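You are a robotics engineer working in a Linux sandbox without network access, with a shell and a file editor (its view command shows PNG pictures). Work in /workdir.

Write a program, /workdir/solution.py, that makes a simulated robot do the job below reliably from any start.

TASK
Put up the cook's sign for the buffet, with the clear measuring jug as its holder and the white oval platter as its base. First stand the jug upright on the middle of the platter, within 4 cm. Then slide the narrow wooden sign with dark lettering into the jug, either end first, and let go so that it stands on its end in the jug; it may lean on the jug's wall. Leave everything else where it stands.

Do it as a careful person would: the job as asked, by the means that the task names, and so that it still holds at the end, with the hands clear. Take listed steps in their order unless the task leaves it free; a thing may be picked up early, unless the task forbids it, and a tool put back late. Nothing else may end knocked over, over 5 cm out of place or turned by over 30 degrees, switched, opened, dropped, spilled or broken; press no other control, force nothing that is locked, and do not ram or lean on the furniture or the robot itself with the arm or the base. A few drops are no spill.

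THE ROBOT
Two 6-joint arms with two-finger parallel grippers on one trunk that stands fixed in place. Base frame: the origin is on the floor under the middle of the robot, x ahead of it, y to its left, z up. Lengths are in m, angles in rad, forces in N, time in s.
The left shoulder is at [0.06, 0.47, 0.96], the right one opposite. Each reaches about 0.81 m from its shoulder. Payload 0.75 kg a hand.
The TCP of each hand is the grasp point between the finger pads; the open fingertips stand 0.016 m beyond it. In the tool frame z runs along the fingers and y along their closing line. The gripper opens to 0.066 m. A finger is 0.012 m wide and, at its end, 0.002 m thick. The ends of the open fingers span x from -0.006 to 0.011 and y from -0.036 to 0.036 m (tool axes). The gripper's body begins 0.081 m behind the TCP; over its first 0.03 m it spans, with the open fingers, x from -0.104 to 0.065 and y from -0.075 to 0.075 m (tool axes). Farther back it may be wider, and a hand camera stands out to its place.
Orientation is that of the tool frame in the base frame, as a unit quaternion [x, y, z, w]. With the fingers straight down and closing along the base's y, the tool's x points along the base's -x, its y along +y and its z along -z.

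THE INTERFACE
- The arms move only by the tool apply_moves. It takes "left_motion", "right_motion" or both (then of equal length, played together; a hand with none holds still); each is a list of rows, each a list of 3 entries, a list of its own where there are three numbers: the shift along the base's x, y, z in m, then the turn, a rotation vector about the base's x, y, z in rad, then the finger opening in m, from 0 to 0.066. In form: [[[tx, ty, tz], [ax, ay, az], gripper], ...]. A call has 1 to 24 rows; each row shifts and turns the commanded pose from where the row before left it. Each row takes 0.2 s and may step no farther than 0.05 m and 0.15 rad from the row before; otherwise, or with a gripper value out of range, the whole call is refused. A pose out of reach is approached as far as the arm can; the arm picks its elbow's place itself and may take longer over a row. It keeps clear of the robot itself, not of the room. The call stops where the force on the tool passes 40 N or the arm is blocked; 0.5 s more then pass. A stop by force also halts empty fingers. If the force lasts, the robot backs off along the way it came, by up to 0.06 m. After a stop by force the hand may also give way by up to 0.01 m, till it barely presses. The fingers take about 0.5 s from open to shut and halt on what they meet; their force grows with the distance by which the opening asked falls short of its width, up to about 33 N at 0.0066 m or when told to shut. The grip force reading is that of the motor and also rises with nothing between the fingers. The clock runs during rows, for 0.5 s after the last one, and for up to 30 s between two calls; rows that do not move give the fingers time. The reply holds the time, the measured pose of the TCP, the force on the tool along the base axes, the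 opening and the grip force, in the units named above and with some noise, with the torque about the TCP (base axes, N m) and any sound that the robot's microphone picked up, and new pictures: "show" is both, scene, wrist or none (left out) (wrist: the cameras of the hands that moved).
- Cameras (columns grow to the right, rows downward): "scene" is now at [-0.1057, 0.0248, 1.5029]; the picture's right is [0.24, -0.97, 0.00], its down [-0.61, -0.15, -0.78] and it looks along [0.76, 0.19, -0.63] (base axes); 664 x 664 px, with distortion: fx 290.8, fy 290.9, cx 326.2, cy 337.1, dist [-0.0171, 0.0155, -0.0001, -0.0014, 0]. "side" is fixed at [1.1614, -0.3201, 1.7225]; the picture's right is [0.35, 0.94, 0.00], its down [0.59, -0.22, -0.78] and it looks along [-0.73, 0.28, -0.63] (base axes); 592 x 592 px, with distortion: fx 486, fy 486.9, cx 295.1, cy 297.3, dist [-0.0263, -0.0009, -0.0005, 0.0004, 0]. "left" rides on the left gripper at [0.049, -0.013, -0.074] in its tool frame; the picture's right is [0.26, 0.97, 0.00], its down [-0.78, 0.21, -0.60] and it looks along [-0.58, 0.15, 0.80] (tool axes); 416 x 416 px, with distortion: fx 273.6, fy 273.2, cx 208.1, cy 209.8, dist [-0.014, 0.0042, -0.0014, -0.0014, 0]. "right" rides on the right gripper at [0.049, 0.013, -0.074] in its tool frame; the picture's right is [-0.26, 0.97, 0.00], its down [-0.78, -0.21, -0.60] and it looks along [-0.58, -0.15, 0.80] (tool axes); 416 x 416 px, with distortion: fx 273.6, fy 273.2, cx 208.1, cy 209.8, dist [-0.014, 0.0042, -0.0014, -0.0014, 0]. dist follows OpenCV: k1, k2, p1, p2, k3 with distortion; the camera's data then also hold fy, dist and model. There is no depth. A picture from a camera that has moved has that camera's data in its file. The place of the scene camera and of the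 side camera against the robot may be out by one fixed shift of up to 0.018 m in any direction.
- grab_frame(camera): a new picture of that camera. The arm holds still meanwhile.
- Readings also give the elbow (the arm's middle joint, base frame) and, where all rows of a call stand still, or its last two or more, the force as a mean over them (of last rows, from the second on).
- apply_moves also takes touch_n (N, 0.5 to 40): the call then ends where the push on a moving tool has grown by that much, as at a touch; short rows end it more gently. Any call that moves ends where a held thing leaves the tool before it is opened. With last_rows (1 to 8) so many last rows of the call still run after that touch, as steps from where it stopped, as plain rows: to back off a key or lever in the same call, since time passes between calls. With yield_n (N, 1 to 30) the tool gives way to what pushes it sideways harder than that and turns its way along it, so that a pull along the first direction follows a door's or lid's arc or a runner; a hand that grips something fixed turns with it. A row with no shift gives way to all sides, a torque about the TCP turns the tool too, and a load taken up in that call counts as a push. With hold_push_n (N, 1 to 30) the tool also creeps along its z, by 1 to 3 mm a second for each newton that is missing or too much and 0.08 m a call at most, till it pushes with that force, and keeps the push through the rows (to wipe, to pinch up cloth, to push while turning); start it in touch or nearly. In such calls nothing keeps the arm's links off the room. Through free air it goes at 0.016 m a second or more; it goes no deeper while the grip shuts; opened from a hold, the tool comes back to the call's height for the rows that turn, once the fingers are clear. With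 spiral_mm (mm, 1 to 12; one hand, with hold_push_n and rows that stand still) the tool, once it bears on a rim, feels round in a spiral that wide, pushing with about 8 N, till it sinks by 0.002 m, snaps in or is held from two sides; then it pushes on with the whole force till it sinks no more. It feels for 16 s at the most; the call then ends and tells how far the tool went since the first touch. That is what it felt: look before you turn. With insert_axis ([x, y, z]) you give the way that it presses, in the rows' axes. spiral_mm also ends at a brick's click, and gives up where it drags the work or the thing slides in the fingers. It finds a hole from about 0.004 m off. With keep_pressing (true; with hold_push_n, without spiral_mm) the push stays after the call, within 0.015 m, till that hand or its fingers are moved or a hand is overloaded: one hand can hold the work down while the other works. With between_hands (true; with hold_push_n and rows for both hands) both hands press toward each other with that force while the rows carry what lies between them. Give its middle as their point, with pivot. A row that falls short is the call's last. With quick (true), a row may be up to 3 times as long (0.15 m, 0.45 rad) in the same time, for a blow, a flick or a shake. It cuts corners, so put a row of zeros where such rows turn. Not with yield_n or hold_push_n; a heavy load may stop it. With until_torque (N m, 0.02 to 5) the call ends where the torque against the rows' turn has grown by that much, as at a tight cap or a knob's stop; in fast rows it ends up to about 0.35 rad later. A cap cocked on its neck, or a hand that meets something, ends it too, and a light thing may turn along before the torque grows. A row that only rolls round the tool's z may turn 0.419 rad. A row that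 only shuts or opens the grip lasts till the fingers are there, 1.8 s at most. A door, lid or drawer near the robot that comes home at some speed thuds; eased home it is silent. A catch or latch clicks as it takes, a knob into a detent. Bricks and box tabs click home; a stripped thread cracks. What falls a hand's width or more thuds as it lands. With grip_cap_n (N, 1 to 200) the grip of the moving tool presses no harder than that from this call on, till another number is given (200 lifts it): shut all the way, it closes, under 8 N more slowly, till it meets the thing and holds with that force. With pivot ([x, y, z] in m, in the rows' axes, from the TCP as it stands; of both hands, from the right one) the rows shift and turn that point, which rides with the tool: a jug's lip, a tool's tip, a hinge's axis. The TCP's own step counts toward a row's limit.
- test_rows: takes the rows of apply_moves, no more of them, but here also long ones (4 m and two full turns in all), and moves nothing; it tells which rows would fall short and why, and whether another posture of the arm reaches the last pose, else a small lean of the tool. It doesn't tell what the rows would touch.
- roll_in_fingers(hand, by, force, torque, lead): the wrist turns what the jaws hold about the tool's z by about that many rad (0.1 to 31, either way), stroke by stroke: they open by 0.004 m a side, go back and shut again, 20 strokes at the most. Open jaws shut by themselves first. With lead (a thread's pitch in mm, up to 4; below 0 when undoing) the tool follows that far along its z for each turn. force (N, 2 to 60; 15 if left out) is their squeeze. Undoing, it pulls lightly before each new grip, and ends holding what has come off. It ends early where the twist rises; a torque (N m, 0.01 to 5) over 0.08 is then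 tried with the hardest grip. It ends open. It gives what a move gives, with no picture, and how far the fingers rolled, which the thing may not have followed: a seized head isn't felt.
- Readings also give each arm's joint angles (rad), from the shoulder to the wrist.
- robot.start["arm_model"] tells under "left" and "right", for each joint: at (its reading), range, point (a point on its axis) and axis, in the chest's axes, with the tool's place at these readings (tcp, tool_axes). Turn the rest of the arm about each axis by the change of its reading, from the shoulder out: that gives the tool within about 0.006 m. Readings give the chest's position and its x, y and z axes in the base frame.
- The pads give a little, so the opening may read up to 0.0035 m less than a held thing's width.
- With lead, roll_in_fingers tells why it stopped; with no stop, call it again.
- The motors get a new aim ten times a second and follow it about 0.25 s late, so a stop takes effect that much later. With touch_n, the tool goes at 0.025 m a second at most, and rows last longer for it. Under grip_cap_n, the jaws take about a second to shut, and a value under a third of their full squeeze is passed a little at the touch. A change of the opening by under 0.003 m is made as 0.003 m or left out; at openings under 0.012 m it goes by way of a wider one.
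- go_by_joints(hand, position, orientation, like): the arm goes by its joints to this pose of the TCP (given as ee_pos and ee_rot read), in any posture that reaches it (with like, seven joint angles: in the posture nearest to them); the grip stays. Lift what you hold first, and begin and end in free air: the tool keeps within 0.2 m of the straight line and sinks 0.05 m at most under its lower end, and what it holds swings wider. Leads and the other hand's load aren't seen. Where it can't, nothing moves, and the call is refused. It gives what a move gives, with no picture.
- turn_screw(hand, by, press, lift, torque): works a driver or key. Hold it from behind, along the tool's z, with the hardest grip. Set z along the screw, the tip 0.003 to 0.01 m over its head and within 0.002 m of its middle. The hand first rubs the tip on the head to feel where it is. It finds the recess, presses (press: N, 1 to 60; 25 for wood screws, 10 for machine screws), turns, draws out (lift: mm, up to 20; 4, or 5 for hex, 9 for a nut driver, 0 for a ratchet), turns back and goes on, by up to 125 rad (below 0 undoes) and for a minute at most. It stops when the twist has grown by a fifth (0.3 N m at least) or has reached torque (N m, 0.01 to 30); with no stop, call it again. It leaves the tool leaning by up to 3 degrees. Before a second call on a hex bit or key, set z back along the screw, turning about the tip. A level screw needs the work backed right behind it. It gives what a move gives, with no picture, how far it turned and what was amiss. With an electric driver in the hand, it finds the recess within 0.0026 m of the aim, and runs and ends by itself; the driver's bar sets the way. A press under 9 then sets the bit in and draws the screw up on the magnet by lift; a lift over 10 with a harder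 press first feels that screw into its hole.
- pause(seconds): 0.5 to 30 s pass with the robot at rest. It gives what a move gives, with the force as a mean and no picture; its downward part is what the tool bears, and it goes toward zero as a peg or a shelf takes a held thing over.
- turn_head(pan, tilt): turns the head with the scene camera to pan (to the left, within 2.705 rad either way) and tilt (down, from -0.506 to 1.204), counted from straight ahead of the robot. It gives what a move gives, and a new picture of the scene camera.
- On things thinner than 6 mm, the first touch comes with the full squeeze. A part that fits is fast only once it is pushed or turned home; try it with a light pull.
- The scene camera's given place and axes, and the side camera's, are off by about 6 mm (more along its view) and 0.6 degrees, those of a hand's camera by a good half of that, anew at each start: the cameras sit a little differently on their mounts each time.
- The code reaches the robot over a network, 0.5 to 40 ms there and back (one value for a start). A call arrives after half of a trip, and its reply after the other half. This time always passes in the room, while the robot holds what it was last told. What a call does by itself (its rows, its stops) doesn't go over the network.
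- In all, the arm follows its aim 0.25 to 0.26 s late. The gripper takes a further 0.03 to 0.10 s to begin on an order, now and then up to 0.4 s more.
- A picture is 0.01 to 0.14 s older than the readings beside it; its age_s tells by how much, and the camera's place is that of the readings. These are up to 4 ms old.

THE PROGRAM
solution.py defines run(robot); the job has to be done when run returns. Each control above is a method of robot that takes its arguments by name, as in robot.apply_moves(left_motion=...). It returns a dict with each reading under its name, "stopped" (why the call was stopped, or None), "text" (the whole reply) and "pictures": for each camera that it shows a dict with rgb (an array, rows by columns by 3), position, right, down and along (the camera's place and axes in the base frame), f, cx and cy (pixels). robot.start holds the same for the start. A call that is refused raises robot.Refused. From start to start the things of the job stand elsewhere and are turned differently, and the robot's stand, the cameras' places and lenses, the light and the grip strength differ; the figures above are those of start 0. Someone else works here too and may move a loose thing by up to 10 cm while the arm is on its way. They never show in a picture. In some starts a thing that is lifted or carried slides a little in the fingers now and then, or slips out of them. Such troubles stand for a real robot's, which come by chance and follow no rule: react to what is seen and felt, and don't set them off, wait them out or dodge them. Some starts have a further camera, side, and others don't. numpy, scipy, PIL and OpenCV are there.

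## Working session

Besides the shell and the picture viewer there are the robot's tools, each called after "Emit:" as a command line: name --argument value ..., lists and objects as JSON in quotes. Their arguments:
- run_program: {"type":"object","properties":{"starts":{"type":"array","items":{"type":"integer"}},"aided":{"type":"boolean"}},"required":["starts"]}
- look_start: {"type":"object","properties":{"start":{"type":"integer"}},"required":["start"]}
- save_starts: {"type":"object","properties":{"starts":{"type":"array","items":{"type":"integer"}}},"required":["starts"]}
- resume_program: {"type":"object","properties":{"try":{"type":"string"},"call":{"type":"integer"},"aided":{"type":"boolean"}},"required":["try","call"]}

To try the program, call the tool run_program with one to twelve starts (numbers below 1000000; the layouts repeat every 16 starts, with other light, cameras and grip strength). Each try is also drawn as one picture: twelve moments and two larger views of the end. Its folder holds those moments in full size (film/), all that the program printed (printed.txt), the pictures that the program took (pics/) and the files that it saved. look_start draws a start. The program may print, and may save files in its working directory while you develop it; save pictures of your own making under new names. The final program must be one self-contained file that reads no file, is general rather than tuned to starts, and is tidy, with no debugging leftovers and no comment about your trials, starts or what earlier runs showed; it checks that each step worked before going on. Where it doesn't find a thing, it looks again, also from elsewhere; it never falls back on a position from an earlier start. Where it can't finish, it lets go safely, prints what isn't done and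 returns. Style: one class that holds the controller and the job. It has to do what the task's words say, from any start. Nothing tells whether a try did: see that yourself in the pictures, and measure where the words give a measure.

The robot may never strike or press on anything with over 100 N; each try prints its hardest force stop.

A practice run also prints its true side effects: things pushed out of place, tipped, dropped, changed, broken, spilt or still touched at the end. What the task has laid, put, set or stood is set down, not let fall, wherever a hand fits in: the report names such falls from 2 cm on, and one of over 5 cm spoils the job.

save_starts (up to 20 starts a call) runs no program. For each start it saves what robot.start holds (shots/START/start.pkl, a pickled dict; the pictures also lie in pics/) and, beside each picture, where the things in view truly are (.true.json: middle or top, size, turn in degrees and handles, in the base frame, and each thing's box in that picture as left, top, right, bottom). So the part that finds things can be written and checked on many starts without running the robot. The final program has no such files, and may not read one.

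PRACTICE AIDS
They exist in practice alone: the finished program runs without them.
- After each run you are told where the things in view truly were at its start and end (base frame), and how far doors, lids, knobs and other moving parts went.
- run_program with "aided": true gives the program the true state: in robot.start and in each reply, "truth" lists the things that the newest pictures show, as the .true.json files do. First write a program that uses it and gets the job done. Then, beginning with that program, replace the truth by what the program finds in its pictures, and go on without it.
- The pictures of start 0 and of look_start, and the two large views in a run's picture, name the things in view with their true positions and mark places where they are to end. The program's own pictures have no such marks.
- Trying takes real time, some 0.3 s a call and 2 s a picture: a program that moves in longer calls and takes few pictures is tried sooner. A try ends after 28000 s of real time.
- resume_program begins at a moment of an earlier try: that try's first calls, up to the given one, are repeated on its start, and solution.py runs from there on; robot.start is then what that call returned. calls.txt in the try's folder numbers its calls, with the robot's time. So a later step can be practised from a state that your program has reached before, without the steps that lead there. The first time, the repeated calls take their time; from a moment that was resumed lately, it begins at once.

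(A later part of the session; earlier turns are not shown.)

Emit:
run_program --starts '[146,148,149,152,153,157,158,159]' --aided true

```text
start 146: the program ran to its end; ended at 293 s after 206 calls; force stops 0; side effects: none; picture: runs/037_start146/film.png
truly, at the start (base frame, m): measuring jug middle [0.535, -0.098, 0.982], turned -111.0 degrees; serving platter middle [0.52, 0.22, 0.924], turned -90.0 degrees; wooden sign middle [0.294, 0.249, 0.932], turned -118.0 degrees; dial middle [0.57, -0.51, 0.958], turned to 0.0 degrees (shut 0.0, open 355.0); kitchen timer middle [0.57, -0.51, 0.927], turned -105.0 degrees; sauce bowl middle [0.59, -0.3, 0.933], turned -90.0 degrees; sauce spoon middle [0.61, -0.4, 0.919], turned 3.0 degrees; green tomato slice middle [0.6, 0.659, 0.92], turned 98.0 degrees; pan unit drawer middle [0.506, 0.37, 0.786], slid to 0.0 (shut 0.0, open 0.495)
truly, at the end (base frame, m): measuring jug middle [0.526, 0.206, 0.989], turned -90.0 degrees; serving platter middle [0.524, 0.224, 0.924], turned -87.0 degrees; wooden sign middle [0.526, 0.316, 0.94], turned -143.0 degrees; dial middle [0.57, -0.51, 0.958], turned to 0.0 degrees (shut 0.0, open 355.0); kitchen timer middle [0.57, -0.51, 0.927], turned -105.0 degrees; sauce bowl middle [0.59, -0.3, 0.933], turned -90.0 degrees; sauce spoon middle [0.61, -0.4, 0.919], turned 3.0 degrees; green tomato slice middle [0.6, 0.659, 0.92], turned 98.0 degrees; pan unit drawer middle [0.506, 0.37, 0.786], slid to 0.0 (shut 0.0, open 0.495)
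truly, parts that move: dial turns from 0 (shut) to 355 (open) degrees: 0 at the start, 0 to 0 on the way, 0 at the end; pan unit drawer slides from 0 (shut) to 495 (open) mm: 0 at the start, 0 to 0 on the way, 0 at the end; ketchup bottle flip lid turns from 0 (shut) to 150 (open) degrees: -0 at the start, -0 to -0 on the way, -0 at the end; top linen unit drawer slides from 0 (shut) to 495 (open) mm: 0 at the start, 0 to 0 on the way, 0 at the end; tongs lock ring slides from 0 (shut) to 13 (open) mm: -0 at the start, -0 to -0 on the way, -0 at the end; heat dial turns from 0 (shut) to 220 (open) degrees: 40 at the start, 40 to 40 on the way, 40 at the end; second linen unit drawer slides from 0 (shut) to 495 (open) mm: 0 at the start, 0 to 0 on the way, 0 at the end
CHOSE right [0.4  0.02 0.91] 31
CHOSE left [0.528 0.216 0.916] 27
CHOSE left [0.528 0.22  0.916] 27
CHOSE left [0.528 0.22  0.916] 27
INJECT at row 41 [0.421 0.297 1.118]
Trouble: the sign slipped out of the left hand
Trouble: the sign is not where it was seen
Trouble: the sign is not where it was seen
Trouble: the sign is not where it was seen
Trouble: the sign is not where it was seen
Not done: the sign does not stand in the jug
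cpu 61.97453351

start 148: the program ran to its end; ended at 289 s after 198 calls; force stops 0; side effects: none; picture: runs/037_start148/film.png
truly, at the start (base frame, m): measuring jug middle [0.55, -0.008, 0.982], turned 66.0 degrees; serving platter middle [0.551, 0.352, 0.924], turned 100.0 degrees; wooden sign middle [0.359, 0.186, 0.932], turned 89.0 degrees; dial middle [0.62, -0.46, 0.958], turned to 0.0 degrees (shut 0.0, open 355.0); kitchen timer middle [0.62, -0.46, 0.927], turned -105.0 degrees
truly, at the end (base frame, m): measuring jug middle [0.554, 0.351, 0.989], turned 106.0 degrees; serving platter middle [0.551, 0.352, 0.924], turned 100.0 degrees; wooden sign middle [0.554, 0.336, 1.005], turned 121.0 degrees; dial middle [0.62, -0.46, 0.958], turned to 0.0 degrees (shut 0.0, open 355.0); kitchen timer middle [0.62, -0.46, 0.927], turned -105.0 degrees
truly, parts that move: dial turns from 0 (shut) to 355 (open) degrees: 0 at the start, 0 to 0 on the way, 0 at the end; ketchup bottle flip lid turns from 0 (shut) to 150 (open) degrees: -0 at the start, -0 to -0 on the way, -0 at the end; top linen unit drawer slides from 0 (shut) to 495 (open) mm: 0 at the start, 0 to 0 on the way, 0 at the end; tongs lock ring slides from 0 (shut) to 13 (open) mm: -0 at the start, -0 to -0 on the way, -0 at the end; heat dial turns from 0 (shut) to 220 (open) degrees: 40 at the start, 40 to 40 on the way, 40 at the end; second linen unit drawer slides from 0 (shut) to 495 (open) mm: 0 at the start, 0 to 0 on the way, 0 at the end; pan unit drawer slides from 0 (shut) to 495 (open) mm: 0 at the start, 0 to 0 on the way, 0 at the end
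CHOSE right [ 0.36 -0.01  0.91] 40
CHOSE left [0.552 0.352 0.916] 27
CHOSE left [0.552 0.348 0.916] 27
LAY BACK
INJECT at row 25 [0.4   0.285 0.949]
LAY BACK
Done.
cpu 59.913367987

start 149: the program ran to its end; ended at 264 s after 185 calls; force stops 0; side effects: none; picture: runs/037_start149/film.png
truly, at the start (base frame, m): measuring jug middle [0.406, -0.117, 0.982], turned -117.0 degrees; serving platter middle [0.578, 0.336, 0.924], turned 97.0 degrees; wooden sign middle [0.358, 0.196, 0.932], turned -62.0 degrees; dial middle [0.62, -0.46, 0.958], turned to 0.0 degrees (shut 0.0, open 355.0); kitchen timer middle [0.62, -0.46, 0.927], turned -105.0 degrees
truly, at the end (base frame, m): measuring jug middle [0.578, 0.323, 0.989], turned -63.0 degrees; serving platter middle [0.578, 0.336, 0.924], turned 97.0 degrees; wooden sign middle [0.569, 0.335, 1.005], turned 106.0 degrees; dial middle [0.62, -0.46, 0.958], turned to 0.0 degrees (shut 0.0, open 355.0); kitchen timer middle [0.62, -0.46, 0.927], turned -105.0 degrees
truly, parts that move: dial turns from 0 (shut) to 355 (open) degrees: 0 at the start, 0 to 0 on the way, 0 at the end; top linen unit drawer slides from 0 (shut) to 495 (open) mm: 0 at the start, 0 to 0 on the way, 0 at the end; tongs lock ring slides from 0 (shut) to 13 (open) mm: -0 at the start, -0 to -0 on the way, -0 at the end; pan unit drawer slides from 0 (shut) to 495 (open) mm: 0 at the start, 0 to 0 on the way, 0 at the end; heat dial turns from 0 (shut) to 220 (open) degrees: 40 at the start, 40 to 40 on the way, 40 at the end
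CHOSE right [ 0.35 -0.02  0.91] 27
Trouble: the jug is no longer where it was
CHOSE left [0.58  0.336 0.916] 31
Trouble: the jug has slid in the fingers
CHOSE left [0.576 0.336 0.916] 27
CHOSE left [0.572 0.336 0.916] 27
INJECT at row 19 [0.389 0.314 1.008]
Trouble: the sign slipped out of the left hand
Done.
cpu 52.135191805999995

start 152: the program ran to its end; ended at 219 s after 147 calls; force stops 0; side effects: none; picture: runs/037_start152/film.png
truly, at the start (base frame, m): measuring jug middle [0.44, -0.118, 0.982], turned 127.0 degrees; serving platter middle [0.596, 0.267, 0.924], turned 92.0 degrees; wooden sign middle [0.388, 0.214, 0.932], turned -56.0 degrees; dial middle [0.67, -0.46, 0.958], turned to 0.0 degrees (shut 0.0, open 355.0); kitchen timer middle [0.67, -0.46, 0.927], turned -105.0 degrees
truly, at the end (base frame, m): measuring jug middle [0.596, 0.263, 0.989], turned -146.0 degrees; serving platter middle [0.596, 0.267, 0.924], turned 92.0 degrees; wooden sign middle [0.603, 0.27, 1.005], turned 46.0 degrees; dial middle [0.67, -0.46, 0.958], turned to 0.0 degrees (shut 0.0, open 355.0); kitchen timer middle [0.67, -0.46, 0.927], turned -105.0 degrees
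truly, parts that move: dial turns from 0 (shut) to 355 (open) degrees: 0 at the start, 0 to 0 on the way, 0 at the end; top linen unit drawer slides from 0 (shut) to 495 (open) mm: 0 at the start, 0 to 0 on the way, 0 at the end; second linen unit drawer slides from 0 (shut) to 495 (open) mm: 0 at the start, 0 to 0 on the way, 0 at the end; tongs lock ring slides from 0 (shut) to 13 (open) mm: -0 at the start, -0 to -0 on the way, -0 at the end; pan unit drawer slides from 0 (shut) to 495 (open) mm: 0 at the start, 0 to 0 on the way, 0 at the end; heat dial turns from 0 (shut) to 220 (open) degrees: 40 at the start, 40 to 40 on the way, 40 at the end
CHOSE right [0.41 0.02 0.91] 27
CHOSE left [0.596 0.256 0.916] 27
INJECT at row 32 [0.432 0.312 1.085]
Trouble: the sign slipped out of the left hand
Done.
cpu 53.303579923

start 153: the program ran to its end; ended at 266 s after 188 calls; force stops 0; side effects: none; picture: runs/037_start153/film.png
truly, at the start (base frame, m): measuring jug middle [0.423, -0.077, 0.982], turned 123.0 degrees; serving platter middle [0.546, 0.401, 0.924], turned 95.0 degrees; wooden sign middle [0.36, 0.297, 0.932], turned 101.0 degrees; dial middle [0.62, -0.36, 0.958], turned to 0.0 degrees (shut 0.0, open 355.0); kitchen timer middle [0.62, -0.36, 0.927], turned -105.0 degrees
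truly, at the end (base frame, m): measuring jug middle [0.546, 0.405, 0.989], turned 151.0 degrees; serving platter middle [0.546, 0.401, 0.924], turned 95.0 degrees; wooden sign middle [0.551, 0.396, 1.005], turned 167.0 degrees; dial middle [0.62, -0.36, 0.958], turned to 0.0 degrees (shut 0.0, open 355.0); kitchen timer middle [0.62, -0.36, 0.927], turned -105.0 degrees
truly, parts that move: dial turns from 0 (shut) to 355 (open) degrees: 0 at the start, 0 to 0 on the way, 0 at the end; ketchup bottle flip lid turns from 0 (shut) to 150 (open) degrees: -0 at the start, -0 to -0 on the way, -0 at the end; top linen unit drawer slides from 0 (shut) to 495 (open) mm: 0 at the start, 0 to 0 on the way, 0 at the end; tongs lock ring slides from 0 (shut) to 13 (open) mm: -0 at the start, -0 to -0 on the way, -0 at the end; pan unit drawer slides from 0 (shut) to 495 (open) mm: 0 at the start, 0 to 0 on the way, 0 at the end; heat dial turns from 0 (shut) to 220 (open) degrees: 40 at the start, 40 to 40 on the way, 40 at the end
CHOSE right [0.38 0.   0.91] 27
Trouble: the jug is no longer where it was
CHOSE right [ 0.36 -0.01  0.91] 27
CHOSE left [0.548 0.404 0.916] 27
LAY BACK
INJECT at row 21 [0.361 0.376 0.948]
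LAY BACK
Done.
cpu 60.90200626

start 157: the program ran to its end; ended at 227 s after 153 calls; force stops 0; side effects: none; picture: runs/037_start157/film.png
truly, at the start (base frame, m): measuring jug middle [0.366, -0.126, 0.982], turned 100.0 degrees; serving platter middle [0.498, 0.233, 0.924], turned -88.0 degrees; wooden sign middle [0.306, 0.143, 0.932], turned -103.0 degrees; dial middle [0.57, -0.51, 0.958], turned to 0.0 degrees (shut 0.0, open 355.0); kitchen timer middle [0.57, -0.51, 0.927], turned -105.0 degrees; sauce bowl middle [0.59, -0.3, 0.933], turned -90.0 degrees; sauce spoon middle [0.61, -0.4, 0.919], turned 3.0 degrees; green tomato slice middle [0.6, 0.659, 0.92], turned 98.0 degrees; pan unit drawer middle [0.506, 0.37, 0.786], slid to 0.0 (shut 0.0, open 0.495)
truly, at the end (base frame, m): measuring jug middle [0.501, 0.22, 0.989], turned 115.0 degrees; serving platter middle [0.498, 0.233, 0.924], turned -88.0 degrees; wooden sign middle [0.505, 0.207, 1.005], turned 145.0 degrees; dial middle [0.57, -0.51, 0.958], turned to 0.0 degrees (shut 0.0, open 355.0); kitchen timer middle [0.57, -0.51, 0.927], turned -105.0 degrees; sauce bowl middle [0.59, -0.3, 0.933], turned -90.0 degrees; sauce spoon middle [0.61, -0.4, 0.919], turned 3.0 degrees; green tomato slice middle [0.6, 0.659, 0.92], turned 98.0 degrees; pan unit drawer middle [0.506, 0.37, 0.786], slid to 0.0 (shut 0.0, open 0.495)
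truly, parts that move: dial turns from 0 (shut) to 355 (open) degrees: 0 at the start, 0 to 0 on the way, 0 at the end; pan unit drawer slides from 0 (shut) to 495 (open) mm: 0 at the start, 0 to 0 on the way, 0 at the end; top linen unit drawer slides from 0 (shut) to 495 (open) mm: 0 at the start, 0 to 0 on the way, 0 at the end; ketchup bottle flip lid turns from 0 (shut) to 150 (open) degrees: -0 at the start, -0 to -0 on the way, -0 at the end; tongs lock ring slides from 0 (shut) to 13 (open) mm: -0 at the start, -0 to -0 on the way, -0 at the end; second linen unit drawer slides from 0 (shut) to 495 (open) mm: 0 at the start, 0 to 0 on the way, 0 at the end; heat dial turns from 0 (shut) to 220 (open) degrees: 40 at the start, 40 to 40 on the way, 40 at the end
CHOSE right [0.4  0.01 0.91] 27
CHOSE left [0.496 0.224 0.916] 27
INJECT at row 29 [0.37  0.269 1.089]
Trouble: the sign slipped out of the left hand
Done.
cpu 54.410315616

start 158: the program ran to its end; ended at 334 s after 222 calls; force stops 0; side effects: none; picture: runs/037_start158/film.png
truly, at the start (base frame, m): measuring jug middle [0.458, -0.131, 0.982], turned -175.0 degrees; serving platter middle [0.57, 0.17, 0.924], turned -90.0 degrees; wooden sign middle [0.373, 0.195, 0.932], turned -104.0 degrees; dial middle [0.62, -0.56, 0.958], turned to 0.0 degrees (shut 0.0, open 355.0); kitchen timer middle [0.62, -0.56, 0.927], turned -105.0 degrees; sauce bowl middle [0.64, -0.35, 0.933], turned -90.0 degrees; green tomato slice middle [0.65, 0.609, 0.92], turned 98.0 degrees
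truly, at the end (base frame, m): measuring jug middle [0.571, 0.168, 0.989], turned -153.0 degrees; serving platter middle [0.57, 0.17, 0.924], turned -90.0 degrees; wooden sign middle [0.416, 0.134, 0.92], turned -97.0 degrees; dial middle [0.62, -0.56, 0.958], turned to 0.0 degrees (shut 0.0, open 355.0); kitchen timer middle [0.62, -0.56, 0.927], turned -105.0 degrees; sauce bowl middle [0.64, -0.35, 0.933], turned -90.0 degrees; green tomato slice middle [0.65, 0.609, 0.92], turned 98.0 degrees
truly, parts that move: dial turns from 0 (shut) to 355 (open) degrees: 0 at the start, 0 to 0 on the way, 0 at the end; top linen unit drawer slides from 0 (shut) to 495 (open) mm: 0 at the start, 0 to 0 on the way, 0 at the end; ketchup bottle flip lid turns from 0 (shut) to 150 (open) degrees: -0 at the start, -0 to -0 on the way, -0 at the end; tongs lock ring slides from 0 (shut) to 13 (open) mm: -0 at the start, -0 to -0 on the way, -0 at the end; second linen unit drawer slides from 0 (shut) to 495 (open) mm: 0 at the start, 0 to 0 on the way, 0 at the end; pan unit drawer slides from 0 (shut) to 495 (open) mm: 0 at the start, 0 to 0 on the way, 0 at the end; heat dial turns from 0 (shut) to 220 (open) degrees: 40 at the start, 40 to 40 on the way, 40 at the end
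CHOSE right [ 0.36 -0.01  0.91] 27
CHOSE left [0.572 0.168 0.916] 27
LAY BACK
INJECT at row 28 [0.434 0.261 1.   ]
Trouble: the sign slipped out of the left hand
PUSH
Trouble: the sign is not where it was seen
Trouble: the sign is not where it was seen
Trouble: the sign is not where it was seen
Trouble: the sign is not where it was seen
Not done: the sign does not stand in the jug
cpu 101.869857194

start 159: the program ran to its end; ended at 237 s after 164 calls; force stops 0; side effects: none; picture: runs/037_start159/film.png
truly, at the start (base frame, m): measuring jug middle [0.382, -0.151, 0.982], turned 107.0 degrees; serving platter middle [0.555, 0.303, 0.924], turned -92.0 degrees; wooden sign middle [0.312, 0.176, 0.932], turned -70.0 degrees; dial middle [0.57, -0.51, 0.958], turned to 0.0 degrees (shut 0.0, open 355.0); kitchen timer middle [0.57, -0.51, 0.927], turned -105.0 degrees; sauce bowl middle [0.59, -0.3, 0.933], turned -90.0 degrees; sauce spoon middle [0.61, -0.4, 0.919], turned 3.0 degrees; green tomato slice middle [0.6, 0.659, 0.92], turned 98.0 degrees; pan unit drawer middle [0.506, 0.37, 0.786], slid to 0.0 (shut 0.0, open 0.495)
truly, at the end (base frame, m): measuring jug middle [0.553, 0.297, 0.989], turned 144.0 degrees; serving platter middle [0.555, 0.303, 0.924], turned -92.0 degrees; wooden sign middle [0.56, 0.293, 1.005], turned 154.0 degrees; dial middle [0.57, -0.51, 0.958], turned to 0.0 degrees (shut 0.0, open 355.0); kitchen timer middle [0.57, -0.51, 0.927], turned -105.0 degrees; sauce bowl middle [0.59, -0.3, 0.933], turned -90.0 degrees; sauce spoon middle [0.61, -0.4, 0.919], turned 3.0 degrees; green tomato slice middle [0.6, 0.659, 0.92], turned 98.0 degrees; pan unit drawer middle [0.506, 0.37, 0.786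], slid to 0.0 (shut 0.0, open 0.495)
truly, parts that move: dial turns from 0 (shut) to 355 (open) degrees: 0 at the start, 0 to 0 on the way, 0 at the end; pan unit drawer slides from 0 (shut) to 495 (open) mm: 0 at the start, 0 to 0 on the way, 0 at the end; ketchup bottle flip lid turns from 0 (shut) to 150 (open) degrees: -0 at the start, -0 to -0 on the way, -0 at the end; top linen unit drawer slides from 0 (shut) to 495 (open) mm: 0 at the start, 0 to 0 on the way, 0 at the end; tongs lock ring slides from 0 (shut) to 13 (open) mm: -0 at the start, -0 to -0 on the way, -0 at the end; second linen unit drawer slides from 0 (shut) to 495 (open) mm: 0 at the start, 0 to 0 on the way, 0 at the end; heat dial turns from 0 (shut) to 220 (open) degrees: 40 at the start, 40 to 40 on the way, 40 at the end
CHOSE right [ 0.33 -0.03  0.91] 27
CHOSE left [0.56  0.3   0.916] 27
Trouble: the jug is no longer where it was
CHOSE left [0.56  0.3   0.916] 35
INJECT at row 26 [0.379 0.29  1.048]
Trouble: the sign slipped out of the left hand
Done.
cpu 47.462869277
```

```bash
cd /workdir; ls dev; wc -l dev/p*.py; for r in 146 158; do echo == $r; grep "^SIGN\|^Trouble\|^PLAN grip\|PUSH" runs/037_start$r/full.txt | cut -c1-220 | tail -30; done
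```

```text
build.py
coarse.py
core.py
devtail.py
ds.py
ds_slim.pkl
ed.py
ends.png
ends.py
exp_pinch.py
exp_rows.json
kin.py
m.png
mech.py
mkds.py
moved.py
offline.py
old
p0_head.py
p1_cam.py
p2_find.py
p3_arm.py
p4_job.py
p5_top.py
rep.py
replay.py
resume_tail.py
show.sh
t1.py
t10.py
t11.py
t12.py
t13.py
t14.py
t15.py
t16.py
t17.py
t18.py
t19.py
t2.py
t20.py
t21.py
t22.py
t23.py
t24.py
t25.py
t26.py
t27.py
t28.py
t29.py
t3.py
t30.py
t31.py
t32.py
t33.py
t34.py
t35.py
t36.py
t37.py
t38.py
t39.py
t4.py
t40.py
t41.py
t5.py
t6.py
t7.py
t8.py
t9.py
vis.py
  108 dev/p0_head.py
  179 dev/p1_cam.py
  229 dev/p2_find.py
  228 dev/p3_arm.py
  534 dev/p4_job.py
   95 dev/p5_top.py
 1373 total
== 146
SIGN [126] at=[0.299 0.245 0.932] d=[ 0.474  0.88  -0.001] up=[-0.001 -0.001  1.   ] ov=[0.96] err=[ 5.3 -3.5  0.4] yaw=-118.0 tilt=0
SIGN [126, 133] at=[0.301 0.246 0.931] d=[0.474 0.88  0.   ] up=[ 0.    -0.007  1.   ] ov=[0.95 0.95] err=[ 7.5 -2.7 -0.8] yaw=-118.0 tilt=0
PLAN grip cost=0.35 end=1 tilt=35 station=0.069 open=0.066 first=0
SIGN [126, 133, 136] at=[0.3   0.246 0.933] d=[ 0.473  0.881 -0.001] up=[-0.001 -0.001  1.   ] ov=[0.95 0.91 0.95] err=[ 6.3 -2.8  0.6] yaw=-118.0 tilt=0
SIGN [126, 133, 136, 138] at=[0.301 0.247 0.933] d=[ 0.471  0.882 -0.001] up=[-0.001  0.003  1.   ] ov=[0.94 0.91 0.95 0.97] err=[ 6.5 -2.4  0.7] yaw=-118.0 tilt=0
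Trouble: the sign slipped out of the left hand
SIGN [153] at=[0.547 0.319 0.926] d=[-0.809 -0.586 -0.042] up=[-0.042  0.999  0.001] ov=[0.92] err=[ 21.    3.  -13.5] yaw=-143.0 tilt=97
SIGN standing [153, 156, 158] None None
SIGN [153] at=[0.547 0.319 0.926] d=[-0.809 -0.586 -0.042] up=[-0.042  0.999  0.001] ov=[0.92] err=[ 21.    3.  -13.5] yaw=-143.0 tilt=97
SIGN [153, 160] None None
SIGN [160] None None
Trouble: the sign is not where it was seen
SIGN [165] at=[0.546 0.318 0.926] d=[-0.81  -0.585 -0.044] up=[-0.044  0.999  0.   ] ov=[0.91] err=[ 19.8   2.2 -13.5] yaw=-143.0 tilt=97
SIGN standing [165, 168, 170] None None
SIGN [172] at=[0.542 0.317 0.926] d=[-0.814 -0.58   0.004] up=[0.004 1.    0.006] ov=[0.88] err=[ 15.6   1.  -13.8] yaw=-143.0 tilt=97
SIGN [165, 174] None None
SIGN [174] None None
Trouble: the sign is not where it was seen
SIGN [179] at=[0.546 0.318 0.926] d=[-0.81  -0.585 -0.043] up=[-0.043  0.999  0.   ] ov=[0.92] err=[ 20.2   2.5 -13.5] yaw=-143.0 tilt=97
SIGN standing [179, 182, 184] None None
SIGN [186] at=[0.541 0.317 0.926] d=[-0.808 -0.589  0.001] up=[0.001 1.    0.005] ov=[0.88] err=[ 15.    0.8 -13.6] yaw=-143.0 tilt=97
SIGN [179, 188] None None
SIGN [188] None None
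Trouble: the sign is not where it was seen
SIGN [193] at=[0.546 0.318 0.926] d=[-0.809 -0.586 -0.043] up=[-0.043  0.999  0.   ] ov=[0.92] err=[ 20.2   2.5 -13.5] yaw=-143.0 tilt=97
SIGN standing [193, 196, 198] None None
SIGN [200] at=[0.541 0.317 0.926] d=[-0.817 -0.577  0.003] up=[0.003 1.    0.006] ov=[0.87] err=[ 15.5   0.9 -13.6] yaw=-143.0 tilt=97
SIGN [193, 202] None None
SIGN [202] None None
Trouble: the sign is not where it was seen
== 158
SIGN [172] at=[0.419 0.132 0.919] d=[ 0.132  0.991 -0.001] up=[-0.001  1.    -0.   ] ov=[0.93] err=[ 3.1 -1.8 -0.5] yaw=-97.0 tilt=90
SIGN [163, 174] at=[0.42  0.133 0.92 ] d=[0.126 0.992 0.017] up=[ 0.017  1.    -0.002] ov=[0.93 0.75] err=[ 3.6 -0.6 -0. ] yaw=-97.0 tilt=90
PLAN grip None
PLAN grip cost=1.17 end=1 tilt=20 station=-0.076 open=0.066 first=0
SIGN [163, 174, 178] None None
SIGN [174, 178] at=[0.425 0.195 0.939] d=[0.076 0.99  0.12 ] up=[0.12  0.567 0.815] ov=[0.82 0.7 ] err=[ 9.2 60.8 19. ] yaw=-97.0 tilt=90
SIGN [178] None None
Trouble: the sign is not where it was seen
SIGN [183] at=[0.42  0.133 0.92 ] d=[0.149 0.989 0.001] up=[0.001 1.    0.003] ov=[0.94] err=[ 3.6 -1.5  0.1] yaw=-97.0 tilt=90
SIGN standing [183, 186, 188] None None
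SIGN [190] None None
SIGN [192] at=[0.419 0.133 0.919] d=[ 0.132  0.991 -0.001] up=[-0.001  1.    -0.   ] ov=[0.93] err=[ 3.1 -1.2 -0.6] yaw=-97.0 tilt=90
SIGN [183, 194] at=[0.419 0.133 0.92 ] d=[0.129 0.992 0.014] up=[ 0.014  1.    -0.002] ov=[0.93 0.76] err=[ 3.2 -1.2  0.4] yaw=-97.0 tilt=90
PLAN grip None
PLAN grip cost=1.17 end=1 tilt=20 station=-0.076 open=0.066 first=0
SIGN [183, 194, 198] None None
SIGN [194, 198] None None
SIGN [198] None None
Trouble: the sign is not where it was seen
SIGN [203] at=[0.42  0.133 0.92 ] d=[0.148 0.989 0.001] up=[0.001 1.    0.003] ov=[0.94] err=[ 3.9 -1.4  0.1] yaw=-97.0 tilt=90
SIGN standing [203, 206, 208] None None
SIGN [210] None None
SIGN [212] at=[0.419 0.133 0.919] d=[ 0.132  0.991 -0.002] up=[-0.002  1.    -0.   ] ov=[0.94] err=[ 3.2 -0.6 -0.5] yaw=-97.0 tilt=90
SIGN [203, 214] at=[0.42  0.134 0.92 ] d=[0.129 0.992 0.014] up=[ 0.014  1.    -0.001] ov=[0.93 0.76] err=[3.6 0.2 0.1] yaw=-97.0 tilt=90
PLAN grip None
PLAN grip cost=1.17 end=1 tilt=20 station=-0.076 open=0.066 first=0
SIGN [203, 214, 218] None None
SIGN [214, 218] at=[0.424 0.188 0.931] d=[0.018 0.977 0.212] up=[0.212 0.487 0.848] ov=[0.75 0.7 ] err=[ 8.1 54.5 10.5] yaw=-97.0 tilt=90
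SIGN [218] None None
Trouble: the sign is not where it was seen
```

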